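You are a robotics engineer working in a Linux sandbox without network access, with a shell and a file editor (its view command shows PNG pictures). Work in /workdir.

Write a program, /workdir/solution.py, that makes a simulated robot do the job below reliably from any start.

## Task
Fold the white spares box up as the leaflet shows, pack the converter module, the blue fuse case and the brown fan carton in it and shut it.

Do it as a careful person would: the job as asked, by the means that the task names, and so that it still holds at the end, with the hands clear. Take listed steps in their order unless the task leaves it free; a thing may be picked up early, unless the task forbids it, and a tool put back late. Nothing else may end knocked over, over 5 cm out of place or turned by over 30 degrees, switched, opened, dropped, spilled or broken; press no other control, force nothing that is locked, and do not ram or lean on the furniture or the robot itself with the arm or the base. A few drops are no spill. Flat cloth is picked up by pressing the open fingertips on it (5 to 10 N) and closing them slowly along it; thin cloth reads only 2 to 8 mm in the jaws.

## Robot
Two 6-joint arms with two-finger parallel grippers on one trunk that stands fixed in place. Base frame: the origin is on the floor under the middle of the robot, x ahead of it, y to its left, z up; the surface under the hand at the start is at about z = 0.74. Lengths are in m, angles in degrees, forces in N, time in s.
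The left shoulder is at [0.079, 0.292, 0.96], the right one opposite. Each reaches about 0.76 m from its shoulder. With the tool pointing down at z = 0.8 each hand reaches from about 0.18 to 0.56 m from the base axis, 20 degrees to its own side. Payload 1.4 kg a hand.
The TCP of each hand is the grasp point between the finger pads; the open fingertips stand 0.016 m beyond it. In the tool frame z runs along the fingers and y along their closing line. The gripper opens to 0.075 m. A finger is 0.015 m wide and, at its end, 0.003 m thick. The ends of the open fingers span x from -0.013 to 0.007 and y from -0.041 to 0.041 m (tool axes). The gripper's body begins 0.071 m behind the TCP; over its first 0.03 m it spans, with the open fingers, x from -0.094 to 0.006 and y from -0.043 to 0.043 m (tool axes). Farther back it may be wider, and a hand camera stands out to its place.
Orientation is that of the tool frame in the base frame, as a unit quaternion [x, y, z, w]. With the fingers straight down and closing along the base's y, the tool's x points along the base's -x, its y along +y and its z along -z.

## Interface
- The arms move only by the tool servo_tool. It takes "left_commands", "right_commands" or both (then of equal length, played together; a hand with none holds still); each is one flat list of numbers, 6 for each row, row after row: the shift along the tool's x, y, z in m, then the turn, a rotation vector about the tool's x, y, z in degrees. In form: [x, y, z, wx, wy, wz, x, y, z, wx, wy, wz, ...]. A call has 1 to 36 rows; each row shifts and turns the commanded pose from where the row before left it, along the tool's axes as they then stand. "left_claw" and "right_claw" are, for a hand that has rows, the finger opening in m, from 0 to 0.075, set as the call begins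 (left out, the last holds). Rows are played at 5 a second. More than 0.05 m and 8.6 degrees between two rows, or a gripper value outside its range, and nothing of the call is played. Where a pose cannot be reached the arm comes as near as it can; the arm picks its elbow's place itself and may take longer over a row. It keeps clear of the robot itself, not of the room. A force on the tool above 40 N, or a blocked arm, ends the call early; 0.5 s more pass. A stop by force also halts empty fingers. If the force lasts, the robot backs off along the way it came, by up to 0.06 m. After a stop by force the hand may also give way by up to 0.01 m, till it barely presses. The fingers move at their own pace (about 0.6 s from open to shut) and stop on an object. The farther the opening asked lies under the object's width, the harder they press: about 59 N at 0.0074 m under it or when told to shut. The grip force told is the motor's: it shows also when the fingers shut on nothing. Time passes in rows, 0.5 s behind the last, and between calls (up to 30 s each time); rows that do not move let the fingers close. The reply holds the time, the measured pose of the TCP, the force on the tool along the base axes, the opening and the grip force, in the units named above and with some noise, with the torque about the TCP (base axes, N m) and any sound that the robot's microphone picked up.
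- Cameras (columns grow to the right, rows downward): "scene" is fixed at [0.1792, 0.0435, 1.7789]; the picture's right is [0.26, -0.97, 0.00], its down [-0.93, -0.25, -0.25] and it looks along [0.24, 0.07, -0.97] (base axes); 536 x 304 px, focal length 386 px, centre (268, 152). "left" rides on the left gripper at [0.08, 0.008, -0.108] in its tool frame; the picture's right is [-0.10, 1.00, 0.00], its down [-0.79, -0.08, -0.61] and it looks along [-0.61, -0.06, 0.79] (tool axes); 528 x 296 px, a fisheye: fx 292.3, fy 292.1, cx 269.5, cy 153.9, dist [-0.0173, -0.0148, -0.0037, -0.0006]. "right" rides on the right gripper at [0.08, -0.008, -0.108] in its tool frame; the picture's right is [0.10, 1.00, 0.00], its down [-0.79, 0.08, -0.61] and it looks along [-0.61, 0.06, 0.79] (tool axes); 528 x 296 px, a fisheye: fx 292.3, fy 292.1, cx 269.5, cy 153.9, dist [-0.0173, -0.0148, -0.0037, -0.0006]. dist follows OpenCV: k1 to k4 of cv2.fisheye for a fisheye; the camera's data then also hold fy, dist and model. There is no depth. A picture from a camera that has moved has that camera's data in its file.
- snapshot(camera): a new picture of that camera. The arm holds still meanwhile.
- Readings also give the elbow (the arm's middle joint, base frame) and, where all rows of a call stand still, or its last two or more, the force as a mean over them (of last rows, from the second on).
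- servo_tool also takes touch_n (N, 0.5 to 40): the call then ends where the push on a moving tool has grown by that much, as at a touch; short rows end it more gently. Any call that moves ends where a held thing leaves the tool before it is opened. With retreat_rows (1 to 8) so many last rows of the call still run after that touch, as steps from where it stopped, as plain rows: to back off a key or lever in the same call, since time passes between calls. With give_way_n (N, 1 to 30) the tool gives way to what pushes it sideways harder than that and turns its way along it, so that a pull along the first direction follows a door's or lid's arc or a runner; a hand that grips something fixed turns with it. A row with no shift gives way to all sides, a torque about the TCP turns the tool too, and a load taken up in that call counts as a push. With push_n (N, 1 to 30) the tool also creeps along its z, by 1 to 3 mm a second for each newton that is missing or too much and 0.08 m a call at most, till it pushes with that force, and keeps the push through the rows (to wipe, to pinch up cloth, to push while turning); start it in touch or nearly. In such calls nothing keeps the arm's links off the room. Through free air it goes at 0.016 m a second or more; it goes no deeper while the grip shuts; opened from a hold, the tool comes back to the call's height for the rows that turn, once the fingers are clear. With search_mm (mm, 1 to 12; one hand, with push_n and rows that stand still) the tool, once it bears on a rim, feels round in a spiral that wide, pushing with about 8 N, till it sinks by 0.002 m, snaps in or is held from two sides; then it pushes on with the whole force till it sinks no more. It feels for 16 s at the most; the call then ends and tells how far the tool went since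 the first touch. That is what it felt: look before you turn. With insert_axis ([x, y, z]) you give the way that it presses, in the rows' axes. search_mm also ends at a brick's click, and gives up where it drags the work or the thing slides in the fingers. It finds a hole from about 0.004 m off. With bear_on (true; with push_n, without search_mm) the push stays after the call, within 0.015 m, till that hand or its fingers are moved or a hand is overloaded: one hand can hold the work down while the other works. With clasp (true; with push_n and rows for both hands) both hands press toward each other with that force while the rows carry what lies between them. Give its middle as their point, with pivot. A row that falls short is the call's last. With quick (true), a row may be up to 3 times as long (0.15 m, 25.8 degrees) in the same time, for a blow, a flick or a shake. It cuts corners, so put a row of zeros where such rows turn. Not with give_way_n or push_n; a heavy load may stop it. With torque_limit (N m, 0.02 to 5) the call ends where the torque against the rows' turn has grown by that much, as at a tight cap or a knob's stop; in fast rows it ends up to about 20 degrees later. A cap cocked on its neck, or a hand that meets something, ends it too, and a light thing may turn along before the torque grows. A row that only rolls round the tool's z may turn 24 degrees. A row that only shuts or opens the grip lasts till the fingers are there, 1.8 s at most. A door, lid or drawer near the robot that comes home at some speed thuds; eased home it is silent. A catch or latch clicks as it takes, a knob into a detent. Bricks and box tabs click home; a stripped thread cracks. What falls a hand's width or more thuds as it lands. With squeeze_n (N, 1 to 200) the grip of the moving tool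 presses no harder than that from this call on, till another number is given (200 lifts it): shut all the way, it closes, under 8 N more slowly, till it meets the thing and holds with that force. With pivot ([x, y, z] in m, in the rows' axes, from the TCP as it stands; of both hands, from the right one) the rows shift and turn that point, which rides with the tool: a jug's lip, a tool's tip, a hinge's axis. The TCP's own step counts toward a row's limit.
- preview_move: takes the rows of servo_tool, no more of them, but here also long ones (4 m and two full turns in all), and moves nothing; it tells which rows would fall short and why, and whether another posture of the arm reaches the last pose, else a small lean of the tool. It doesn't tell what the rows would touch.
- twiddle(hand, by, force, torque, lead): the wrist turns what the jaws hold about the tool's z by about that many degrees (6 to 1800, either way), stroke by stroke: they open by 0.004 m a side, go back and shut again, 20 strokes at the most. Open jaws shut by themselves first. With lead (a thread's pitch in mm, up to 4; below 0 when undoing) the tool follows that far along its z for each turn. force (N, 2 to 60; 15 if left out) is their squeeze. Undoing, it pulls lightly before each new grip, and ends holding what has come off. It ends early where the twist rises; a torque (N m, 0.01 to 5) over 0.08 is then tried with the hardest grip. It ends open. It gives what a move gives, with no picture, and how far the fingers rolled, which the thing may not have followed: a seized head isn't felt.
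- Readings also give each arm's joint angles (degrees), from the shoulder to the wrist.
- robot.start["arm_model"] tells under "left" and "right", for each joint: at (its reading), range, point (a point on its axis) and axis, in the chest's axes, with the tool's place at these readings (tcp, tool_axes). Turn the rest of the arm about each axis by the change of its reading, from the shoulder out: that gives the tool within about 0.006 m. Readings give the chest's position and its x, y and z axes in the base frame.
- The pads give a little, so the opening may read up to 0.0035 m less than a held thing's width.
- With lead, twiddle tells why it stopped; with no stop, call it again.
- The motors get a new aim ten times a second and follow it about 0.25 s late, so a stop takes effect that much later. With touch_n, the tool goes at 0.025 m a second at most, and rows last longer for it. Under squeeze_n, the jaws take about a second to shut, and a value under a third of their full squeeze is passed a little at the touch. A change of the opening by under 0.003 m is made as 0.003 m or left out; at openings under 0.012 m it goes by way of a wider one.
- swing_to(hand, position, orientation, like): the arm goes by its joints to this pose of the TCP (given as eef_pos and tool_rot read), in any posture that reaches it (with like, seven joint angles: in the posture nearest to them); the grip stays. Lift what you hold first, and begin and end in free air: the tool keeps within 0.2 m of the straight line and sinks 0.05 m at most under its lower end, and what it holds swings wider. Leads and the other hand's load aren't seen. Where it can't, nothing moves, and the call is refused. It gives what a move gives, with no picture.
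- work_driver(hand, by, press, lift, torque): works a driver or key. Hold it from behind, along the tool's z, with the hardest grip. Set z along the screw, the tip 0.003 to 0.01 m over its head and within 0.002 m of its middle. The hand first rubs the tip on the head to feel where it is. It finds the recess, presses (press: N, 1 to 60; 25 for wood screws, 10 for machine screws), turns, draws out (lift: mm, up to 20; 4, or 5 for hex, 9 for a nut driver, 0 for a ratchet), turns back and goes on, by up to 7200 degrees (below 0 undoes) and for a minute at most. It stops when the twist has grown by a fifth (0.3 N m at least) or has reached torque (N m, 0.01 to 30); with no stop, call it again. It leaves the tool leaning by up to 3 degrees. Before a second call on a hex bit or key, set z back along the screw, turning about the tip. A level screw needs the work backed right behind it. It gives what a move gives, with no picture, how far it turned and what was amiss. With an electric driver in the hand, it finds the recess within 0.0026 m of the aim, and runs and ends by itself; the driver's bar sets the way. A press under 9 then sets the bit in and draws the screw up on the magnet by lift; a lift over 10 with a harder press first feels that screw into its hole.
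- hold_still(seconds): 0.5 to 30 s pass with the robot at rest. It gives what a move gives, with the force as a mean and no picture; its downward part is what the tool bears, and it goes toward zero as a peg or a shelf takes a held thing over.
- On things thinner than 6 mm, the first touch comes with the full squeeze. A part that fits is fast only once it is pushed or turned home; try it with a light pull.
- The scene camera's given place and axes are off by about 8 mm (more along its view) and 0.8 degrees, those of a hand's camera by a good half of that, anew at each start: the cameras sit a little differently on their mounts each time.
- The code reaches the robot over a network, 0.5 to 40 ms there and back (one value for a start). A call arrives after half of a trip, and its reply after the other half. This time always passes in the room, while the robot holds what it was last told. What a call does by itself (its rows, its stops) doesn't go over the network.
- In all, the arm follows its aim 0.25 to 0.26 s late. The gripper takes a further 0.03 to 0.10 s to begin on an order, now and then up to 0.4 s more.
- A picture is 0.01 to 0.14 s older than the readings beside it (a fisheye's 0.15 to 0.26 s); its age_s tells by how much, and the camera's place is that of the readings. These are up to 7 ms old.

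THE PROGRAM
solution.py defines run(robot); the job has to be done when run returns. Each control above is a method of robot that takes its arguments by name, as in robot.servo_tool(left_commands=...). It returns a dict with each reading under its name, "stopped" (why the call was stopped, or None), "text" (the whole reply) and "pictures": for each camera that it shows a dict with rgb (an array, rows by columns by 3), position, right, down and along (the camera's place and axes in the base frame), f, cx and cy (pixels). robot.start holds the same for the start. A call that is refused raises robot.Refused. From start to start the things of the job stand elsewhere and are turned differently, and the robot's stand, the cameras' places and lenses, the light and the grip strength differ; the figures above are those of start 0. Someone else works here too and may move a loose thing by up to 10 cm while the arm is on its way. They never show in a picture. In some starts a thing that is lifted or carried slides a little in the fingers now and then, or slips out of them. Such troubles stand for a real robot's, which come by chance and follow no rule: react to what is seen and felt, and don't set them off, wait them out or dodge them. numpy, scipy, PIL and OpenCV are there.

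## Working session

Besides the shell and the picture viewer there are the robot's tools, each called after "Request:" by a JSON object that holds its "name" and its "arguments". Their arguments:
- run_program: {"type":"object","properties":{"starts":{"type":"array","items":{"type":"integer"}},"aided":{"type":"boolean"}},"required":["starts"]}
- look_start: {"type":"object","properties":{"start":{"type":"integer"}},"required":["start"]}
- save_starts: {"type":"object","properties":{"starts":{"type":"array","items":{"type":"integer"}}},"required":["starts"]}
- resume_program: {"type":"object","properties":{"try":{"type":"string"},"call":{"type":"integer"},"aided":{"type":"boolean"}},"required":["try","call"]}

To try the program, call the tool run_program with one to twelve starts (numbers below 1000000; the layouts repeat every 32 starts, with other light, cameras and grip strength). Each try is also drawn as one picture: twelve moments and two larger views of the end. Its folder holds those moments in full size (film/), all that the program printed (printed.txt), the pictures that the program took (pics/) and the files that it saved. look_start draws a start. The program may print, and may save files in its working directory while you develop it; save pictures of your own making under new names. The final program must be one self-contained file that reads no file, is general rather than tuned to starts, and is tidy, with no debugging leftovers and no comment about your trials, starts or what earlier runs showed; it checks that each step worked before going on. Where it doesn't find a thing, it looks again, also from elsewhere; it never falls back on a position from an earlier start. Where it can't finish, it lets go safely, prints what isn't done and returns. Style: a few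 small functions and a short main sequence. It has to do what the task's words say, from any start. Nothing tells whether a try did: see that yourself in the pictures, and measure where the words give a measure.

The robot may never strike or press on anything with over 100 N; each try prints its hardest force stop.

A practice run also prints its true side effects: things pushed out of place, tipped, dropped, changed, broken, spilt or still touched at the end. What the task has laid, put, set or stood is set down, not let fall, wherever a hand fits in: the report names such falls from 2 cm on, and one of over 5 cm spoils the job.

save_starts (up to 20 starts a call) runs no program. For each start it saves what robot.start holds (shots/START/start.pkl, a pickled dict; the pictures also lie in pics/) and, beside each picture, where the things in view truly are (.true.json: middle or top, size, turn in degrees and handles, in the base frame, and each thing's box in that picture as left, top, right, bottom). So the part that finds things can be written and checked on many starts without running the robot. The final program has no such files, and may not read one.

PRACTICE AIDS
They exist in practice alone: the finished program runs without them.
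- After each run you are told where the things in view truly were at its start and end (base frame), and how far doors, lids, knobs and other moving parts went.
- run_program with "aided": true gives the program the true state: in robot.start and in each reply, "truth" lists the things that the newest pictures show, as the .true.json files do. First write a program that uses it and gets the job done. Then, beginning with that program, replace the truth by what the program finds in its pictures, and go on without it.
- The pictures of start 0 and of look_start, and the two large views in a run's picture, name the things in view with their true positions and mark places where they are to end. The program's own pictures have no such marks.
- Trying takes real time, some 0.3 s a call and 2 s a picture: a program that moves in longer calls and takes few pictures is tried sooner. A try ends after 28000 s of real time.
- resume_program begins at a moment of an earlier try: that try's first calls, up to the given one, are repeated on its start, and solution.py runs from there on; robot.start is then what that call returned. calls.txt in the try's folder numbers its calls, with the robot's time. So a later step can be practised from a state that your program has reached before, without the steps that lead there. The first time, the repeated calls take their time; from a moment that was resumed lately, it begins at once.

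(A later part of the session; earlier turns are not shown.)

```bash
cd /workdir && cat src/f_fold.py src/g_front.py src/h_pack.py src/z_main.py
```

```text
# ---------------------------------------------------------------- sides, wings and flap

# Where each crease is worked: a point on it, the bearings of its panel and of the camera, the panel's length.
CREASES = {'side+': ((101.5, 0), 0, 90, 53.5), 'side-': ((-101.5, 0), 180, 90, 53.5),
           'wing+': ((97, 225), 0, 90, 45), 'wing-': ((-97, 225), 180, 90, 45),
           'flap': ((0, 287.5), 90, 180, 46.7)}


def section(hand, origin, outward, camera, way, leans=(0, 10, -10), finger='inner'):
    """The section across a crease in which the hand gets through some way points most easily."""
    cuts = [Section(hand, origin, outward, camera + turn, lean, finger) for turn in (0, 180) for lean in leans]
    cut = hand.choose(cuts, lambda c: [c.pose(*point) for point in way])
    if cut is None:
        raise Trouble(f'the {hand.name} hand does not reach the crease')
    return cut


def straddle(cut, inward, height, tilt=0):
    """Bring the open fingers down on both sides of a panel whose edge stands that high."""
    cut.settle((inward, height + 13, OPEN, tilt), gap=OPEN)
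    if height > 8:
        cut.follow((inward, 10, OPEN, tilt), step=16)


def ratchet(cut, length, angle, squeeze, seconds):
    """Raise a panel a little: hold its crease down with one finger, catch its edge with the other, and tilt."""
    edge = length * cos(angle) + 1.5 * sin(angle)
    inward, tilt = min(68 - edge, 22), -4.5 if angle < 6 else 0
    gap = inward + edge - 1
    straddle(cut, inward, length * sin(angle), tilt)
    cut.go((inward, 3, OPEN, tilt, 3), step=5)
    cut.go((inward - 2, 3, gap, tilt, 3), gap=gap, still=1)
    for press in (19, 15, 12):
        cut.go((inward + 2, 3, gap, tilt, press))
        if cut.go((inward + 2, 3, gap - 3, tilt, press), gap=0, squeeze=squeeze, still=4):
            break
    gap = max(cut.hand.gap, 17)
    cut.go((inward - 6, 3, gap - 6, 18, 19), (inward - 12, 3, gap - 14, 36, 19), turn=5, still=2)
    if cut.hand.gap > 2:
        cut.hand.rig.wait(seconds)
    gap = min(cut.hand.gap + 10, OPEN)
    cut.go((inward - 12, 3, gap, 36, 9), gap=gap, still=1)
    cut.go((inward - 12, 3, OPEN, 25, 5), gap=OPEN, still=1)
    cut.go((inward - 12, 3, OPEN, 0, 2), (inward - 10, 60, OPEN, 0))


def overfold(cut, length, angle, flat):
    """Close the fingers on a half raised panel till it lies far over, so that it springs back to about upright."""
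    inward = min(52 if flat else 46, 70 - length * cos(angle) - 1.5 * sin(angle))
    press = 15 if flat else 22
    closing = [(inward + 8, 5), (inward + 6, 17), (inward + 2, 28), (40, 28), (34, 28), (29, 27)]
    closing += [(27, 18), (26, 12)] if flat else [(25.5, 26)]
    straddle(cut, inward, length * sin(angle))
    cut.go((inward + 3, 3, OPEN, 0, 3), step=5)
    cut.go((inward + 5, 3, OPEN, 3, press))
    for gap, tilt in closing:
        cut.go((inward + 5, 3, gap, tilt, press), gap=gap, squeeze=200 if gap > 28 else 12, still=1)
        if gap < 32 and cut.hand.read('grasp_force') > 3:
            break
    cut.hand.rig.wait(30)
    for gap, tilt in [(29, 25)] * flat + [(36, 28), (50, 28), (62, 19), (OPEN, 5)]:
        cut.go((inward, 3, gap, tilt, 0.6 * press), gap=gap)
    cut.go((inward, 3, OPEN, 0), (inward, 70, OPEN, 0))


def fold_up(rig, name, least, x, y):
    """With the box at a place, fold a side, a wing or the flap until it stays at that angle or more."""
    origin, outward, camera, length = CREASES[name]
    above, slack = (25, 85, OPEN, 0), 1.0
    for _ in range(14):
        angle = rig.angles[name]
        if angle >= least:
            return
        shift_box(rig, x, y, slack)
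        cut = section(rig.left, origin, outward, camera, [above, (18, 3, OPEN, -5), (6, 3, 45, 36), (50, 3, 30, 28)])
        cut.hover(*above)
        if angle < 50:
            ratchet(cut, length, angle, 10 if 6 <= angle <= 30 else 15, 20)
        else:
            overfold(cut, length, angle, least > 85)
        cut.review((30, 120, OPEN, 0), (name, max(0, angle - 15), min(angle + 50, 110)))
        slack = 1.8
    raise Trouble(f"the box's {name} doesn't stay up")


def fold_sides(rig):
    fold_up(rig, 'side+', 80, max(380, rig.table.edge + 45), 250)
    fold_up(rig, 'side-', 80, max(420, rig.table.edge + 125), 250)


def crease_lid(rig):
    fold_up(rig, 'wing+', 90, max(385, rig.table.edge + 45), 50)
    fold_up(rig, 'wing-', 90, max(415, rig.table.edge + 130), 50)
    fold_up(rig, 'flap', 78, max(415, rig.table.edge + 90), 50)


# ---------------------------------------------------------------- the ears

def fold_ear(rig, sx, sy):
    """Pinch an ear and twist it far inward, so that it springs back to lie across the box."""
    def at(angle, up=33, out=0):
        along = np.array([-sx * sin(angle), sy * cos(angle), 0])
        normal = np.array([sx * cos(angle), sy * sin(angle), 0])
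        side = pose([101.5 * sx, 0, CARD / 2], rot(sx * Y, 6 * min(1, angle / 69)))
        point = np.array([0, 78.2 * sy, up]) + 44 * along + out * normal
        return rig.frame @ side @ tip_at(point, pointing(bearing(sx * along)))

    hand, name = rig.left, ('front' if sy < 0 else 'back') + ' ear' + ('+' if sx > 0 else '-')
    for _ in range(4):
        start = rig.angles[name]
        if start >= 78:
            return
        aside = 12 * cos(start)
        hand.travel(at(start, 85, aside), 55)
        rig.look(hand)
        hand.settle(at(start, out=aside), step=15)
        hand.go(at(start), gap=0, still=4)
        hand.go(*map(at, np.linspace(start, 142, 25)[1:]))
        rig.wait(30)
        hand.go(*map(at, (127, 112, 95, 88)))
        hand.go(at(88), gap=30, still=2)
        hand.go(at(88, 95), still=2)
        if not rig.see(hand.photo(), [(name, 0, 100)]):
            rig.inspect(hand, (name, 0, 100))
    raise Trouble(f"the box's {name} doesn't stay in")


def hold_down(rig, spot, lean, toward, camera, press):
    """Hold the box with the right hand; the bearings count from the way out from its shoulder."""
    outward = rig.right.radial(apply(rig.frame, [*spot, 0])) - place_of(rig.frame)[2]
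    rig.right.press_on(tip_at([*spot, CARD], pointing(outward + camera, lean, outward + toward)), press)


def fold_ears(rig):
    shift_box(rig, max(400, rig.table.edge + 72), 270)
    rig.left.park()
    hold_down(rig, (-35, -178), 30, 25, 90, 10)
    for corner in ((1, 1), (1, -1), (-1, 1)):
        fold_ear(rig, *corner)
    rig.right.lift(80)
    hold_down(rig, (80, -178), 47, 25, 140, 10)
    fold_ear(rig, -1, -1)
    rig.right.lift(80)
    rig.right.park()
    rig.inspect(rig.left)


# ---------------------------------------------------------------- the front wall and its roll

WEDGE = -58   # the tilt of the tool that gets one finger under a low panel


FRONT_CREASE, TOP_CREASE = (0, CARD / 2), (-53, CARD / 2)   # as (inward, up) from the front crease, lying flat


def lift_inner_edge(rig):
    """Crease the inner wall a little, so that a finger gets under its edge."""
    cut = Section(rig.left, (-10, -134.5), -90, 180, 20)
    for _ in range(3):
        cut.hover(25, 90, OPEN, 0)
        ratchet(cut, 58.8, 0, 13, 1)
        cut.review((25, 110, OPEN, 0), ('inner', 0, 30))
        if rig.angles['inner'] >= 5:
            return
    raise Trouble("the inner wall's edge doesn't come off the table")


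def hold_floor(rig):
    rig.left.press_on(tip_at([-10, 35, CARD], pointing(180, 15, -90)), 22)


def wedge_under(cut):
    """Slide the outer finger under the inner wall's raised edge."""
    cut.hover(-128, 70, OPEN, WEDGE)
    cut.settle((-128, 12, OPEN, WEDGE))
    cut.follow((-120, 4, OPEN, WEDGE), (-102, 3, OPEN, WEDGE), step=5)


def draw_out(cut, *way):
    """Stop pushing and back the hand away from the front panel."""
    cut.hand.trim = np.zeros(6)
    cut.go(*[(inward, up, cut.hand.gap, WEDGE) for inward, up in way])


def crease_front(rig, cut):
    """Lift the whole front panel, so that its wall stays a little off the table."""
    hold_floor(rig)
    wedge_under(cut)
    cut.swing(FRONT_CREASE, 92, 68, OPEN, WEDGE)
    rig.wait(10)
    draw_out(cut, (-70, 60), (-135, 55), (-190, 80))
    rig.angles.update(front=32.0, top=9.0, inner=5.0)


def crease_top(rig, cut):
    """With the front wall held flat, turn the rest far over; unless that crease is the softer, the roll jams."""
    rig.left.press_on(tip_at([-20, -114, CARD], pointing(180, 36, -90)), 22)
    rig.angles.update(front=0.0)
    wedge_under(cut)
    cut.follow((-90, 5, 50, WEDGE))
    cut.swing(TOP_CREASE, 36, 112, 32, WEDGE)
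    rig.wait(30)
    draw_out(cut, (-60, 36), (-85, 25), (-135, 55), (-190, 80))
    rig.left.lift(70)
    rig.angles.update(front=10.0, top=58.0, inner=5.0)


def raise_front(cut):
    """Push the front wall upright with the outer finger; it springs back to stand at a slant."""
    cut.hand.travel(cut.pose(-150, 60, OPEN, WEDGE))
    cut.settle((-85, 12, OPEN, WEDGE))
    cut.follow((-62, 5, OPEN, WEDGE), (-45, 7, OPEN, WEDGE))
    cut.swing(FRONT_CREASE, 42, 85, OPEN, WEDGE)
    cut.hand.rig.wait(20)
    draw_out(cut, (-30, 48), (-90, 50))


def roll_over(cut):
    """Draw the inner wall over the ears and down with the inner finger; the outer one joins in at the end."""
    cut.settle((-38, 83, OPEN, -15))
    cut.follow((-12, 83, OPEN, -15), (10, 82, OPEN, -15), (25, 78, OPEN, -15), (29, 68, OPEN, -15),
               (31, 56, 66, -13), again=1)
    cut.follow((31, 44, 54, -12), (28, 34, 44, -10), (22, 25, 34, -8), (15, 18, 24, -3), again=2)


def pinch_home(cut):
    """Pinch the two walls together low down and rock the fingers, so that the tabs work into their slots."""
    hand = cut.hand
    hand.trim = np.zeros(6)
    cut.go((11, 16, 15, 0, 6), gap=15, still=2)
    cut.go((8.4, 16, 10, 0, 6), gap=0, squeeze=28, still=6)
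    pinched = hand.pose
    for press in (3, 10, 18, 18, 18):
        if hand.rig.clicks < 2:
            hand.go(*[pinched @ turn_about(8 * Z, Y, angle) for angle in [10, -10] * 3 + [0]], press=press)
    hand.go(pinched, still=2)
    hand.go(pinched, gap=36, still=3)
    hand.lift(90)


def front_stands(rig):
    """Whether the front wall has stayed up: no card shows over the table just outside it."""
    before, ears = dict(rig.angles, front=50.0, top=56.0, inner=30.0), branch('front ear+') + branch('front ear-')
    rig.angles.update({name: LOCKED for name in NAMES if name.startswith(('front', 'top', 'inner', 'side'))})
    rig.loose = branch('front') + ears
    rig.inspect(rig.left, at=(0, -70, 0))
    pixels = rig.picture.project(apply(rig.frame, grid(np.arange(-80, 81, 4), [-98, -102, -106], 48)))
    kinds = map_coordinates(rig.picture.kinds(1.0), [pixels[..., 1], pixels[..., 0]], order=0)
    if kinds[rig.picture.shows(pixels)].mean() < -0.5:
        rig.loose = ears
        return True
    rig.angles, rig.loose = before, branch('front')
    return False


def press_roll(rig):
    """Press the top of the rolled wall with both open fingers, till both tabs have clicked."""
    for y in (-77, -74.5, -79.5):
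        rig.left.press_on(tip_at([0, y, 57], pointing(90, 3)), 22, OPEN, tip_at([0, -55, 160], pointing(90, -12)))
        rig.wait(12)
        rig.left.lift(70, still=2)
        if rig.clicks >= 2:
            return


def look_from_front(rig):
    rig.right.travel(rig.frame @ tip_at([-75, -130, 165], pointing(180, 15, 110)), OPEN)
    return rig.look(rig.right)


def roll_front(rig):
    rig.loose = branch('front')
    for _ in range(4):
        hold_floor(rig)
        look_from_front(rig)
        outer, inner = (Section(rig.right, (-10, -81.5), -90, 180, 20, finger) for finger in ('outer', 'inner'))
        rig.clicks = 0
        raise_front(outer)
        roll_over(inner)
        pinch_home(inner)
        if front_stands(rig):
            press_roll(rig)
            if front_stands(rig):
                return
    raise Trouble("the front wall's tabs don't catch")


def fold_front(rig):
    shift_box(rig, max(400, rig.table.edge + 72), 176)
    lift_inner_edge(rig)
    cut = Section(rig.right, (-10, -81.5), -90, 180, 20, 'outer')
    crease_front(rig, cut)
    crease_top(rig, cut)
    roll_front(rig)


# ---------------------------------------------------------------- packing

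SLOTS = [(-35, 35), (-35, -24), (48, -8)]   # each part's place in the box
OVER_WALL = 76   # how far a part is lifted to clear the walls


def side_grip(camera, lean):
    """The tool's pose, from the middle of a part's underside, that grips it across the camera's bearing."""
    return tip_at([0, 0, 6], pointing(camera, lean), (6.5 * np.sign(lean), 0, TIP))


def holds(hand, part):
    return hand.laden and hand.gap < part.size[1] + 5


def pick_up(rig, part, leans):
    """Grip a part with one of these leans of the tool and lift it a little; gives the lean."""
    hand, lookout = rig.right, pose([15, 0, -80])
    options = [(camera, lean) for lean in leans for camera in range(0, 360, part.symmetry)]
    for _ in range(6):
        look_for(rig, part)
        seen = part.pose
        option = hand.choose(options, lambda o: [seen @ side_grip(*o) @ T for T in (np.eye(4), lookout)])
        if not option:
            drag(rig, part, free_spot(rig, part, 390, 450))
            continue
        hand.travel(seen @ side_grip(*option) @ lookout, OPEN, over=100)
        if part.find(hand.photo(), seen[:3, 3], 20) and np.abs(to_vector(inv(seen) @ part.pose)).max() < 15:
            grip = part.pose @ side_grip(*option)
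            hand.settle(raised(grip, 22), gap=part.size[1] + 20)
            hand.go(grip, step=8)
            hand.go(grip, gap=0, squeeze=25, still=6)
            hand.go(raised(grip, 30), step=12)
            if holds(hand, part):
                return option[1]
            hand.lift(50, gap=OPEN)
    raise Trouble(f"the {part.name} can't be picked up")


def put_in(rig, part, grip):
    """Carry a part over the front wall and set it down; one that is lost on the way is left where it is."""
    hand = rig.right
    hand.travel(raised(rig.frame @ grip, OVER_WALL), over=OVER_WALL + 22)
    if holds(hand, part):
        down = rig.look(hand) @ grip
        hand.settle(raised(down, OVER_WALL - 10))
        hand.settle(raised(down, 14), step=15)
        hand.go(down, press=2, step=5, still=1)
    hand.go(hand.pose, gap=hand.gap + 11, still=3)
    hand.lift(60)


def lies_at(rig, part, slot):
    """Whether one picture shows both the box and, at its place in it, the part."""
    rig.right.travel(rig.frame @ tip_at([-55, 0, 130], pointing(180, 10)), OPEN, over=120)
    place = apply(rig.look(rig.right), [*slot, 0])
    return part.find(rig.picture, place, 110) and np.abs((inv(rig.frame) @ part.pose)[:2, 3] - slot).max() < 12


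def pack(rig, part, slot):
    """Put a part in its place in the box."""
    def grip(lean):
        return pose([*slot, CARD]) @ side_grip(180, lean)

    for _ in range(4):
        ease = {lean: rig.right.ease([raised(rig.frame @ grip(lean), z) for z in (0, 90)]) for lean in (14, 24, 29, 0)}
        leans = [lean for lean in ease if ease[lean] > max(ease.values()) - 4]
        put_in(rig, part, grip(pick_up(rig, part, leans)))
        if lies_at(rig, part, slot):
            return
    raise Trouble(f"the {part.name} doesn't get to its place in the box")


def pack_parts(rig):
    for part, slot in zip(rig.parts, SLOTS):
        pack(rig, part, slot)


# ---------------------------------------------------------------- the lid

def raise_lid(rig):
    """Pinch the flap and swing the lid upright, while the other hand holds the floor down."""
    def at(angle, gap=3):
        tilt = 0.44 * angle
        return (-204 * cos(angle) + 20 * sin(tilt) + gap / 2 * cos(tilt),
                CARD / 2 + 204 * sin(angle) + 20 * cos(tilt) - gap / 2 * sin(tilt), gap, tilt)

    hold_down(rig, (0, -10), 20, 0, 90, 15)
    cut = section(rig.left, (0, 81.5), 90, 180, [at(angle) for angle in (0, 30, 60, 90)], (25, 35, 15))
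    inward, up, *_ = at(0, 40)
    cut.hover(inward, 110, 40, 0)
    cut.settle(at(0, 40), step=15)
    cut.go(at(0), gap=0, still=3)
    cut.go(*map(at, np.linspace(0, 90, 13)[1:]), step=15)
    rig.wait(25)
    cut.go(*map(at, (80, 71, 62)), step=15)
    cut.go(at(62, 50), gap=50, still=1)
    inward, up, *_ = at(62, 50)
    cut.go((inward + 25, up + 65, 50, 15))
    rig.angles.update(back=29.0, lid=12.0, flap=63.0)
    rig.left.park()
    rig.right.lift(110)
    look_at_lid(rig)


def look_at_lid(rig):
    rig.inspect(rig.right, *[(name, rig.angles[name] - 18, rig.angles[name] + 18) for name in ('back', 'lid')],
                at=(0, 60, 50))


def swing_lid_over(pusher):
    """The left hand gets under the lid and pushes it over while the right keeps the box from sliding."""
    rig = pusher.hand.rig
    pusher.hover(120, 270, OPEN, 10)
    pusher.go((310, 260, OPEN, 30))
    before = look_from_front(rig)
    backstop = Section(rig.right, (0, 0), -90, 180, 20)
    backstop.go((-140, 120, 3, -30), (-97, 35, 3, -45), gap=0)
    backstop.settle((-88, 35, 3, -45))
    backstop.go((-85, 35, 3, -45))
    pusher.hand.travel(pusher.pose(310, 110, OPEN, 45))
    pusher.settle((295, 85, OPEN, 45), within=3)
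    pusher.follow(*[(y, z, OPEN, 45) for y, z in ((180, 85), (120, 105), (100, 108), (62, 100), (45, 90))], step=20)
    pusher.follow((36, 86, OPEN, 45), again=1)
    pusher.hand.holding = rig.wait(20)
    rig.angles.update(back=LOCKED, lid=56.0)
    backstop.go((-135, 45, 3, -40), (-150, 110, 3, -20))
    pusher.frame = pose((look_from_front(rig) - before)[:3, 3] * (1, 1, 0)) @ pusher.frame


def tuck_flap(pusher):
    """One finger lowers the lid while the other bends the flap under, behind the front wall.

    The left hand's lower finger backs the box meanwhile.
    """
    cut = Section(pusher.hand.rig.right, (0, 0), -90, 180, 20, 'outer')
    cut.go((-130, 170, OPEN, 0))
    cut.settle((-99, 152, OPEN, 0))
    cut.follow((-99, 112, OPEN, 0), step=15)
    cut.follow((-80, 100, OPEN, 0), again=2)
    pusher.follow((30, 98, OPEN, 45), again=2)
    cut.go((-64, 94, 66, -4), gap=66, step=5)
    cut.go((-50, 89, 58, -6), gap=58, step=5, still=2)
    cut.go((-53, 77, 58, -6), (-59, 68, 58, -6), step=3, still=2)


def press_lid(rig):
    """Let go of the flap and press the lid home."""
    cut = Section(rig.right, (0, 0), -90, 180, 20)
    cut.go((-3, 72, OPEN, 3), gap=OPEN, still=2)
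    cut.hand.trim = np.zeros(6)
    cut.go((-12, 62, OPEN, 8, 6), (-20, 56, OPEN, 10, 12), step=4)
    rig.wait(30)


def sign_lies_level(rig):
    """Whether the last picture shows the lid's yellow warning sign where it is on a shut box."""
    cells = grid(np.arange(-90, 91), np.arange(-70, 71), 56)
    r, g, b = rig.picture.colours(rig.picture.project(apply(rig.frame, cells)))
    sign = cells[(b < 0.58 * g) & (g > 0.8 * r) & (g > 0.4)]
    return len(sign) > 250 and np.linalg.norm(np.median(sign, axis=0)[:2] - (-56, -37)) < 8


def lid_is_shut(rig):
    sprung = dict(rig.angles, back=51.0, lid=50.0, flap=80.0)
    for around in (0, -50, 50):
        rig.angles = dict(sprung)
        rig.left.park()
        if rig.right.view(apply(rig.frame, [0, 0, 50]), around):
            rig.angles.update(back=LOCKED, lid=LOCKED, flap=LOCKED)
            if rig.see(rig.right.photo()) and sign_lies_level(rig):
                return True
    rig.angles = sprung
    look_at_lid(rig)
    return False


def shut_lid(rig):
    for _ in range(3):
        pusher = Section(rig.left, (0, 0), -90, 180, 25, 'outer')
        swing_lid_over(pusher)
        tuck_flap(pusher)
        press_lid(rig)
        rig.left.holding, rig.left.trim = False, np.zeros(6)
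        pusher.go((60, 110, OPEN, 45), (110, 170, OPEN, 45))
        rig.right.lift(110)
        if lid_is_shut(rig):
            return
    raise Trouble("the lid doesn't stay shut")


# ---------------------------------------------------------------- the job

def let_go(rig):
    """Set down what a hand carries, open the fingers and draw both hands back."""
    for hand in rig.hands:
        with contextlib.suppress(Trouble, rig.robot.Refused):
            if hand.laden and hand is rig.right:
                lower = apply(hand.pose, FINGERTIP)[2] - TABLE - 6
                hand.go(raised(hand.pose, -lower), press=2, step=8)
            hand.go(hand.pose, gap=min(hand.gap + 15, OPEN), still=3)
            hand.lift(60)
            hand.park()


STEPS = [('finding the box and the parts', survey),
         ('making room', make_room),
         ('raising the sides', fold_sides),
         ('folding the ears in', fold_ears),
         ('rolling the front wall over', fold_front),
         ("creasing the lid's wings and flap", crease_lid),
         ('raising the lid', raise_lid),
         ('packing the parts', pack_parts),
         ('shutting the lid', shut_lid)]


def run(robot):
    rig = Rig(robot)
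    for done, (_, step) in enumerate(STEPS):
        try:
            step(rig)
        except (Trouble, robot.Refused) as trouble:
            let_go(rig)
            print(f"Stopped: {trouble}. Not done: {', '.join(what for what, _ in STEPS[done:])}.")
            return
    for hand in rig.hands:
        hand.park()
    print('The box is folded, packed and shut.')
```

Request:
{"name": "run_program", "arguments": {"starts": [22,7,9,23,18,20], "aided": true}}

```text
start 22: the program ran to its end; ended at 259 s after 142 calls; force stops 0; side effects: sp box front is still touched; sp box right front ear is still touched; picture: runs/106_start22/film.png
truly, at the start (base frame, m): white spares box middle [0.504, 0.164, 0.741], turned -172.0 degrees; converter module middle [0.584, -0.33, 0.749], turned -4.0 degrees; white spares box inside top [0.504, 0.163, 0.743], turned -172.0 degrees; blue fuse case middle [0.383, -0.219, 0.749], turned 83.0 degrees; brown fan carton middle [0.595, -0.24, 0.749], turned 97.0 degrees; white spares box right back ear middle [0.391, 0.041, 0.741], turned to 0.0 degrees (shut 90.0, open 0.0); white spares box right side middle [0.377, 0.147, 0.741], turned to 0.0 degrees (shut 90.0, open 0.0); white spares box right lid wing middle [0.415, -0.064, 0.741], turned to 0.0 degrees (shut 90.0, open 0.0); white spares box right front ear middle [0.363, 0.254, 0.741], turned to -0.0 degrees (shut 90.0, open 0.0); white spares box back wall middle [0.518, 0.057, 0.741], turned to -0.0 degrees (shut 90.0, open 0.0); white spares box lid middle [0.531, -0.045, 0.741], turned to 0.0 degrees (shut 90.0, open 0.0); white spares box front wall middle [0.489, 0.272, 0.741], turned to -0.0 degrees (shut 90.0, open 0.0); white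 spares box lid flap middle [0.544, -0.143, 0.741], turned to 0.0 degrees (shut 90.0, open 0.0); white spares box wall top middle [0.486, 0.301, 0.741], turned to -0.0 degrees (shut 90.0, open 0.0); white spares box inner wall middle [0.482, 0.33, 0.741], turned to -0.0 degrees (shut 90.0, open 0.0); white spares box left back ear middle [0.645, 0.074, 0.741], turned to 0.0 degrees (shut 90.0, open 0.0)
truly, at the end (base frame, m): white spares box middle [0.248, 0.122, 0.091], turned 159.0 degrees; converter module middle [0.584, -0.33, 0.749], turned -4.0 degrees; white spares box inside top [0.248, 0.123, 0.089], turned 159.0 degrees; blue fuse case middle [0.383, -0.219, 0.749], turned 83.0 degrees; brown fan carton middle [0.595, -0.24, 0.749], turned 97.0 degrees
truly, parts that move: white spares box right back ear turns from 90 (shut) to 0 (open) degrees: 0 at the start, 0 to 0.2 on the way, 0.2 at the end; white spares box right side turns from 90 (shut) to 0 (open) degrees: 0 at the start, 0 to 0.2 on the way, 0.2 at the end; white spares box right lid wing turns from 90 (shut) to 0 (open) degrees: 0 at the start, 0 to 0.6 on the way, 0.6 at the end; white spares box right front ear turns from 90 (shut) to 0 (open) degrees: -0 at the start, -0 to 0.1 on the way, 0.1 at the end; white spares box back wall turns from 90 (shut) to 0 (open) degrees: -0 at the start, -0.5 to 0.4 on the way, 0.2 at the end; white spares box lid turns from 90 (shut) to 0 (open) degrees: 0 at the start, -1.6 to 0 on the way, -1 at the end; white spares box front wall turns from 90 (shut) to 0 (open) degrees: -0 at the start, -0 to 0.1 on the way, 0.1 at the end; white spares box lid flap turns from 90 (shut) to 0 (open) degrees: 0 at the start, 0 to 0 on the way, 0 at the end

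start 7: the program ran to its end; ended at 598 s after 324 calls; force stops 1, the hardest at 40 N; side effects: sp box on the floor; picture: runs/106_start7/film.png
truly, at the start (base frame, m): white spares box middle [0.515, 0.206, 0.741], turned 31.0 degrees; converter module middle [0.41, -0.032, 0.749], turned -176.0 degrees; white spares box inside top [0.514, 0.207, 0.743], turned 31.0 degrees; blue fuse case middle [0.692, -0.027, 0.749], turned 38.0 degrees; brown fan carton middle [0.51, -0.074, 0.749], turned -35.0 degrees; white spares box left back ear middle [0.35, 0.233, 0.741], turned to 0.0 degrees (shut 90.0, open 0.0); white spares box left side middle [0.404, 0.14, 0.741], turned to 0.0 degrees (shut 90.0, open 0.0); white spares box left lid wing middle [0.304, 0.33, 0.741], turned to 0.0 degrees (shut 90.0, open 0.0); white spares box back wall middle [0.459, 0.299, 0.741], turned to -0.0 degrees (shut 90.0, open 0.0); white spares box lid middle [0.407, 0.387, 0.741], turned to -0.0 degrees (shut 90.0, open 0.0); white spares box left front ear middle [0.46, 0.048, 0.741], turned to -0.0 degrees (shut 90.0, open 0.0); white spares box front wall middle [0.57, 0.113, 0.741], turned to -0.0 degrees (shut 90.0, open 0.0); white spares box lid flap middle [0.356, 0.472, 0.741], turned to 0.0 degrees (shut 90.0, open 0.0); white spares box right back ear middle [0.57, 0.364, 0.741], turned to 0.0 degrees (shut 90.0, open 0.0); white spares box wall top middle [0.585, 0.087, 0.741], turned to -0.0 degrees (shut 90.0, open 0.0); white spares box right lid wing middle [0.506, 0.45, 0.741], turned to 0.0 degrees (shut 90.0, open 0.0)
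truly, at the end (base frame, m): white spares box middle [0.246, 0.456, 0.001], turned 38.0 degrees; converter module middle [0.402, -0.105, 0.749], turned -176.0 degrees; white spares box inside top [0.245, 0.458, 0.003], turned 38.0 degrees; blue fuse case middle [0.562, -0.203, 0.749], turned 38.0 degrees; brown fan carton middle [0.52, -0.101, 0.749], turned -35.0 degrees
truly, parts that move: white spares box left back ear turns from 90 (shut) to 0 (open) degrees: 0 at the start, 0 to 0.1 on the way, 0 at the end; white spares box left side turns from 90 (shut) to 0 (open) degrees: 0 at the start, -2 to 0.1 on the way, -0.8 at the end; white spares box left lid wing turns from 90 (shut) to 0 (open) degrees: 0 at the start, 0 to 0 on the way, -0 at the end; white spares box back wall turns from 90 (shut) to 0 (open) degrees: -0 at the start, -0 to 0.1 on the way, 0.1 at the end; white spares box lid turns from 90 (shut) to 0 (open) degrees: -0 at the start, -0.1 to -0 on the way, -0.1 at the end; white spares box left front ear turns from 90 (shut) to 0 (open) degrees: -0 at the start, -0 to 1.3 on the way, 0.2 at the end; white spares box front wall turns from 90 (shut) to 0 (open) degrees: -0 at the start, -0 to 0.7 on the way, 0 at the end; white spares box lid flap turns from 90 (shut) to 0 (open) degrees: 0 at the start, 0 to 0 on the way, 0 at the end

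start 9: the program ran to its end; ended at 2250 s after 1127 calls; force stops 6, the hardest at 44 N; side effects: none; picture: runs/106_start9/film.png
truly, at the start (base frame, m): white spares box middle [0.366, 0.229, 0.741], turned 13.0 degrees; converter module middle [0.618, -0.066, 0.749], turned 46.0 degrees; white spares box inside top [0.366, 0.23, 0.743], turned 13.0 degrees; blue fuse case middle [0.422, -0.051, 0.749], turned 16.0 degrees; brown fan carton middle [0.454, -0.134, 0.749], turned 173.0 degrees; white spares box back wall middle [0.343, 0.334, 0.741], turned to -0.0 degrees (shut 90.0, open 0.0); white spares box front wall middle [0.39, 0.123, 0.741], turned to -0.0 degrees (shut 90.0, open 0.0); white spares box left side middle [0.241, 0.201, 0.741], turned to -0.0 degrees (shut 90.0, open 0.0); white spares box right side middle [0.491, 0.257, 0.741], turned to 0.0 degrees (shut 90.0, open 0.0); white spares box wall top middle [0.397, 0.094, 0.741], turned to -0.0 degrees (shut 90.0, open 0.0); white spares box left back ear middle [0.218, 0.305, 0.741], turned to 0.0 degrees (shut 90.0, open 0.0); white spares box right back ear middle [0.468, 0.362, 0.741], turned to 0.0 degrees (shut 90.0, open 0.0); white spares box left front ear middle [0.265, 0.096, 0.741], turned to -0.0 degrees (shut 90.0, open 0.0); white spares box inner wall middle [0.403, 0.065, 0.741], turned to -0.0 degrees (shut 90.0, open 0.0); white spares box right front ear middle [0.515, 0.152, 0.741], turned to -0.0 degrees (shut 90.0, open 0.0); white spares box lid middle [0.32, 0.435, 0.741], turned to -0.0 degrees (shut 90.0, open 0.0)
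truly, at the end (base frame, m): white spares box middle [0.425, 0.059, 0.741], turned -5.0 degrees; converter module middle [0.395, 0.089, 0.752], turned -6.0 degrees; white spares box inside top [0.425, 0.061, 0.743], turned -5.0 degrees; blue fuse case middle [0.384, 0.035, 0.752], turned -5.0 degrees; brown fan carton middle [0.469, 0.044, 0.752], turned 176.0 degrees; white spares box left front ear middle [0.347, -0.013, 0.768], turned to 89.6 degrees (shut 90.0, open 0.0); white spares box wall top middle [0.419, -0.019, 0.794], turned to 91.7 degrees (shut 90.0, open 0.0); white spares box lid flap middle [0.419, -0.011, 0.774], turned to 87.8 degrees (shut 90.0, open 0.0); white spares box front wall middle [0.419, -0.022, 0.768], turned to 89.5 degrees (shut 90.0, open 0.0); white spares box inner wall middle [0.419, -0.015, 0.768], turned to 87.6 degrees (shut 90.0, open 0.0); white spares box left lid wing middle [0.33, 0.071, 0.775], turned to 92.5 degrees (shut 90.0, open 0.0); white spares box left side middle [0.324, 0.068, 0.768], turned to 89.5 degrees (shut 90.0, open 0.0); white spares box lid middle [0.426, 0.067, 0.795], turned to 91.9 degrees (shut 90.0, open 0.0); white spares box left back ear middle [0.36, 0.144, 0.768], turned to 89.5 degrees (shut 90.0, open 0.0); white spares box right lid wing middle [0.522, 0.055, 0.775], turned to 90.5 degrees (shut 90.0, open 0.0); white spares box back wall middle [0.432, 0.142, 0.768], turned to 87.6 degrees (shut 90.0, open 0.0)
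truly, parts that move: white spares box back wall turns from 90 (shut) to 0 (open) degrees: -0 at the start, -1.4 to 90.5 on the way, 87.6 at the end; white spares box front wall turns from 90 (shut) to 0 (open) degrees: -0 at the start, -0.9 to 90.5 on the way, 89.5 at the end; white spares box left side turns from 90 (shut) to 0 (open) degrees: -0 at the start, -0 to 136.8 on the way, 89.5 at the end; white spares box right side turns from 90 (shut) to 0 (open) degrees: 0 at the start, 0 to 137.4 on the way, 89.5 at the end; white spares box wall top turns from 90 (shut) to 0 (open) degrees: -0 at the start, -0.1 to 105.8 on the way, 91.7 at the end; white spares box left back ear turns from 90 (shut) to 0 (open) degrees: 0 at the start, -4.5 to 141.4 on the way, 89.5 at the end; white spares box right back ear turns from 90 (shut) to 0 (open) degrees: 0 at the start, -5.6 to 141.3 on the way, 89.5 at the end; white spares box left front ear turns from 90 (shut) to 0 (open) degrees: -0 at the start, -4.5 to 141.6 on the way, 89.6 at the end

start 23: the program ran to its end; ended at 2291 s after 1131 calls; force stops 2, the hardest at 40 N; side effects: none; picture: runs/106_start23/film.png
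truly, at the start (base frame, m): white spares box middle [0.319, 0.136, 0.741], turned 11.0 degrees; converter module middle [0.554, -0.202, 0.749], turned 172.0 degrees; white spares box inside top [0.319, 0.138, 0.743], turned 11.0 degrees; blue fuse case middle [0.376, -0.251, 0.749], turned 65.0 degrees; brown fan carton middle [0.294, -0.191, 0.749], turned -105.0 degrees; white spares box left side middle [0.194, 0.111, 0.741], turned to 0.0 degrees (shut 90.0, open 0.0); white spares box left front ear middle [0.215, 0.006, 0.741], turned to -0.0 degrees (shut 90.0, open 0.0); white spares box inner wall middle [0.352, -0.028, 0.741], turned to -0.0 degrees (shut 90.0, open 0.0); white spares box front wall middle [0.341, 0.03, 0.741], turned to -0.0 degrees (shut 90.0, open 0.0); white spares box wall top middle [0.347, 0.001, 0.741], turned to -0.0 degrees (shut 90.0, open 0.0); white spares box left back ear middle [0.173, 0.217, 0.741], turned to 0.0 degrees (shut 90.0, open 0.0); white spares box back wall middle [0.298, 0.243, 0.741], turned to -0.0 degrees (shut 90.0, open 0.0); white spares box right side middle [0.445, 0.162, 0.741], turned to 0.0 degrees (shut 90.0, open 0.0); white spares box right front ear middle [0.466, 0.056, 0.741], turned to -0.0 degrees (shut 90.0, open 0.0); white spares box right back ear middle [0.424, 0.267, 0.741], turned to 0.0 degrees (shut 90.0, open 0.0); white spares box left lid wing middle [0.162, 0.324, 0.741], turned to 0.0 degrees (shut 90.0, open 0.0)
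truly, at the end (base frame, m): white spares box middle [0.383, 0.002, 0.741], turned 0.0 degrees; converter module middle [0.354, 0.034, 0.752], turned 179.0 degrees; white spares box inside top [0.383, 0.004, 0.743], turned 0.0 degrees; blue fuse case middle [0.351, -0.025, 0.752], turned 0.0 degrees; brown fan carton middle [0.433, -0.01, 0.752], turned 180.0 degrees; white spares box left front ear middle [0.31, -0.076, 0.769], turned to 89.6 degrees (shut 90.0, open 0.0); white spares box wall top middle [0.383, -0.076, 0.795], turned to 84.4 degrees (shut 90.0, open 0.0); white spares box left side middle [0.281, 0.003, 0.768], turned to 88.9 degrees (shut 90.0, open 0.0); white spares box left lid wing middle [0.288, 0.106, 0.862], turned to 93.1 degrees (shut 90.0, open 0.0); white spares box front wall middle [0.383, -0.08, 0.768], turned to 89.5 degrees (shut 90.0, open 0.0); white spares box inner wall middle [0.383, -0.073, 0.769], turned to 94.8 degrees (shut 90.0, open 0.0); white spares box lid flap middle [0.384, 0.11, 0.937], turned to 83.4 degrees (shut 90.0, open 0.0); white spares box left back ear middle [0.311, 0.083, 0.769], turned to 86.0 degrees (shut 90.0, open 0.0); white spares box lid middle [0.384, 0.126, 0.857], turned to 38.0 degrees (shut 90.0, open 0.0); white spares box back wall middle [0.384, 0.102, 0.761], turned to 47.3 degrees (shut 90.0, open 0.0); white spares box right side middle [0.485, 0.002, 0.768], turned to 88.9 degrees (shut 90.0, open 0.0)
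truly, parts that move: white spares box left side turns from 90 (shut) to 0 (open) degrees: 0 at the start, 0 to 136.6 on the way, 88.9 at the end; white spares box left front ear turns from 90 (shut) to 0 (open) degrees: -0 at the start, -4.1 to 140.9 on the way, 89.6 at the end; white spares box inner wall turns from 90 (shut) to 0 (open) degrees: -0 at the start, -0 to 109.9 on the way, 94.8 at the end; white spares box front wall turns from 90 (shut) to 0 (open) degrees: -0 at the start, -1.9 to 90.5 on the way, 89.5 at the end; white spares box wall top turns from 90 (shut) to 0 (open) degrees: -0 at the start, -0.1 to 89 on the way, 84.4 at the end; white spares box left back ear turns from 90 (shut) to 0 (open) degrees: 0 at the start, -4.1 to 141 on the way, 86 at the end; white spares box back wall turns from 90 (shut) to 0 (open) degrees: -0 at the start, -1.2 to 90.5 on the way, 47.3 at the end; white spares box right side turns from 90 (shut) to 0 (open) degrees: 0 at the start, 0 to 138.6 on the way, 88.9 at the end

start 18: the program ran to its end; ended at 2402 s after 1164 calls; force stops 4, the hardest at 40 N; side effects: none; picture: runs/106_start18/film.png
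truly, at the start (base frame, m): white spares box middle [0.455, 0.14, 0.741], turned -30.0 degrees; converter module middle [0.678, 0.03, 0.749], turned -93.0 degrees; white spares box inside top [0.456, 0.141, 0.743], turned -30.0 degrees; blue fuse case middle [0.359, -0.141, 0.749], turned -110.0 degrees; brown fan carton middle [0.497, -0.165, 0.749], turned 82.0 degrees; white spares box inner wall middle [0.371, -0.005, 0.741], turned to -0.0 degrees (shut 90.0, open 0.0); white spares box left front ear middle [0.291, 0.111, 0.741], turned to -0.0 degrees (shut 90.0, open 0.0); white spares box left side middle [0.344, 0.204, 0.741], turned to 0.0 degrees (shut 90.0, open 0.0); white spares box wall top middle [0.386, 0.02, 0.741], turned to -0.0 degrees (shut 90.0, open 0.0); white spares box front wall middle [0.401, 0.046, 0.741], turned to -0.0 degrees (shut 90.0, open 0.0); white spares box left back ear middle [0.398, 0.297, 0.741], turned to 0.0 degrees (shut 90.0, open 0.0); white spares box right front ear middle [0.512, -0.017, 0.741], turned to -0.0 degrees (shut 90.0, open 0.0); white spares box back wall middle [0.509, 0.234, 0.741], turned to -0.0 degrees (shut 90.0, open 0.0); white spares box left lid wing middle [0.461, 0.384, 0.741], turned to 0.0 degrees (shut 90.0, open 0.0); white spares box right side middle [0.566, 0.076, 0.741], turned to 0.0 degrees (shut 90.0, open 0.0); white spares box lid middle [0.561, 0.323, 0.741], turned to 0.0 degrees (shut 90.0, open 0.0)
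truly, at the end (base frame, m): white spares box middle [0.423, 0.017, 0.741], turned -1.0 degrees; converter module middle [0.396, 0.053, 0.752], turned 179.0 degrees; white spares box inside top [0.423, 0.019, 0.743], turned -1.0 degrees; blue fuse case middle [0.386, -0.008, 0.752], turned 178.0 degrees; brown fan carton middle [0.469, 0.006, 0.752], turned 89.0 degrees; white spares box left front ear middle [0.349, -0.06, 0.768], turned to 89.6 degrees (shut 90.0, open 0.0); white spares box wall top middle [0.421, -0.062, 0.795], turned to 80.7 degrees (shut 90.0, open 0.0); white spares box lid flap middle [0.421, -0.053, 0.776], turned to 88.4 degrees (shut 90.0, open 0.0); white spares box left lid wing middle [0.326, 0.022, 0.776], turned to 91.5 degrees (shut 90.0, open 0.0); white spares box inner wall middle [0.421, -0.058, 0.77], turned to 98.4 degrees (shut 90.0, open 0.0); white spares box front wall middle [0.421, -0.065, 0.768], turned to 89.5 degrees (shut 90.0, open 0.0); white spares box left side middle [0.321, 0.019, 0.768], turned to 89.6 degrees (shut 90.0, open 0.0); white spares box lid middle [0.423, 0.024, 0.796], turned to 91.1 degrees (shut 90.0, open 0.0); white spares box left back ear middle [0.352, 0.097, 0.768], turned to 89.5 degrees (shut 90.0, open 0.0); white spares box back wall middle [0.424, 0.1, 0.768], turned to 87.5 degrees (shut 90.0, open 0.0); white spares box right lid wing middle [0.52, 0.018, 0.776], turned to 89.5 degrees (shut 90.0, open 0.0)
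truly, parts that move: white spares box inner wall turns from 90 (shut) to 0 (open) degrees: -0 at the start, -0.1 to 115.1 on the way, 98.4 at the end; white spares box left front ear turns from 90 (shut) to 0 (open) degrees: -0 at the start, -5.5 to 141.2 on the way, 89.6 at the end; white spares box left side turns from 90 (shut) to 0 (open) degrees: 0 at the start, 0 to 137.3 on the way, 89.6 at the end; white spares box wall top turns from 90 (shut) to 0 (open) degrees: -0 at the start, -0.1 to 100.7 on the way, 80.7 at the end; white spares box front wall turns from 90 (shut) to 0 (open) degrees: -0 at the start, -3 to 90.2 on the way, 89.5 at the end; white spares box left back ear turns from 90 (shut) to 0 (open) degrees: 0 at the start, -5.5 to 140.7 on the way, 89.5 at the end; white spares box right front ear turns from 90 (shut) to 0 (open) degrees: -0 at the start, -4.2 to 141.1 on the way, 89.6 at the end; white spares box back wall turns from 90 (shut) to 0 (open) degrees: -0 at the start, -1.5 to 90.5 on the way, 87.5 at the end

start 20: the program ran to its end; ended at 1703 s after 903 calls; force stops 3, the hardest at 40 N; side effects: none; picture: runs/106_start20/film.png
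truly, at the start (base frame, m): white spares box middle [0.401, 0.126, 0.741], turned 11.0 degrees; converter module middle [0.404, -0.147, 0.749], turned 41.0 degrees; white spares box inside top [0.401, 0.127, 0.743], turned 11.0 degrees; blue fuse case middle [0.27, -0.117, 0.749], turned -165.0 degrees; brown fan carton middle [0.331, -0.285, 0.749], turned 92.0 degrees; white spares box left side middle [0.275, 0.101, 0.741], turned to 0.0 degrees (shut 90.0, open 0.0); white spares box left front ear middle [0.296, -0.004, 0.741], turned to -0.0 degrees (shut 90.0, open 0.0); white spares box left back ear middle [0.255, 0.207, 0.741], turned to 0.0 degrees (shut 90.0, open 0.0); white spares box front wall middle [0.422, 0.019, 0.741], turned to -0.0 degrees (shut 90.0, open 0.0); white spares box back wall middle [0.381, 0.232, 0.741], turned to -0.0 degrees (shut 90.0, open 0.0); white spares box wall top middle [0.427, -0.01, 0.741], turned to -0.0 degrees (shut 90.0, open 0.0); white spares box inner wall middle [0.433, -0.039, 0.741], turned to -0.0 degrees (shut 90.0, open 0.0); white spares box right side middle [0.527, 0.15, 0.741], turned to 0.0 degrees (shut 90.0, open 0.0); white spares box left lid wing middle [0.245, 0.314, 0.741], turned to 0.0 degrees (shut 90.0, open 0.0); white spares box lid middle [0.361, 0.333, 0.741], turned to 0.0 degrees (shut 90.0, open 0.0); white spares box right front ear middle [0.547, 0.044, 0.741], turned to -0.0 degrees (shut 90.0, open 0.0)
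truly, at the end (base frame, m): white spares box middle [0.395, 0.168, 0.741], turned -3.0 degrees; converter module middle [0.404, -0.147, 0.749], turned 41.0 degrees; white spares box inside top [0.395, 0.17, 0.743], turned -3.0 degrees; blue fuse case middle [0.27, -0.117, 0.749], turned -165.0 degrees; brown fan carton middle [0.331, -0.285, 0.749], turned 92.0 degrees; white spares box left side middle [0.289, 0.174, 0.768], turned to 79.8 degrees (shut 90.0, open 0.0); white spares box left front ear middle [0.313, 0.091, 0.773], turned to 83.5 degrees (shut 90.0, open 0.0); white spares box left back ear middle [0.323, 0.254, 0.773], turned to 83.3 degrees (shut 90.0, open 0.0); white spares box inner wall middle [0.388, 0.055, 0.816], turned to 22.7 degrees (shut 90.0, open 0.0); white spares box wall top middle [0.388, 0.053, 0.787], turned to 21.4 degrees (shut 90.0, open 0.0); white spares box front wall middle [0.389, 0.07, 0.763], turned to 52.2 degrees (shut 90.0, open 0.0); white spares box back wall middle [0.402, 0.276, 0.742], turned to 0.1 degrees (shut 90.0, open 0.0); white spares box right front ear middle [0.467, 0.083, 0.773], turned to 84.7 degrees (shut 90.0, open 0.0); white spares box right back ear middle [0.477, 0.245, 0.773], turned to 83.0 degrees (shut 90.0, open 0.0); white spares box right side middle [0.501, 0.162, 0.768], turned to 80.2 degrees (shut 90.0, open 0.0); white spares box left lid wing middle [0.291, 0.389, 0.742], turned to 0.1 degrees (shut 90.0, open 0.0)
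truly, parts that move: white spares box left side turns from 90 (shut) to 0 (open) degrees: 0 at the start, 0 to 137.2 on the way, 79.8 at the end; white spares box left front ear turns from 90 (shut) to 0 (open) degrees: -0 at the start, -5.3 to 139.9 on the way, 83.5 at the end; white spares box left back ear turns from 90 (shut) to 0 (open) degrees: 0 at the start, -5.3 to 141.3 on the way, 83.3 at the end; white spares box front wall turns from 90 (shut) to 0 (open) degrees: -0 at the start, -2.7 to 92 on the way, 52.2 at the end; white spares box back wall turns from 90 (shut) to 0 (open) degrees: -0 at the start, -0.7 to 0.7 on the way, 0.1 at the end; white spares box wall top turns from 90 (shut) to 0 (open) degrees: -0 at the start, -1.2 to 106.5 on the way, 21.4 at the end; white spares box inner wall turns from 90 (shut) to 0 (open) degrees: -0 at the start, -0.2 to 120.8 on the way, 22.7 at the end; white spares box right side turns from 90 (shut) to 0 (open) degrees: 0 at the start, 0 to 136.7 on the way, 80.2 at the end
```

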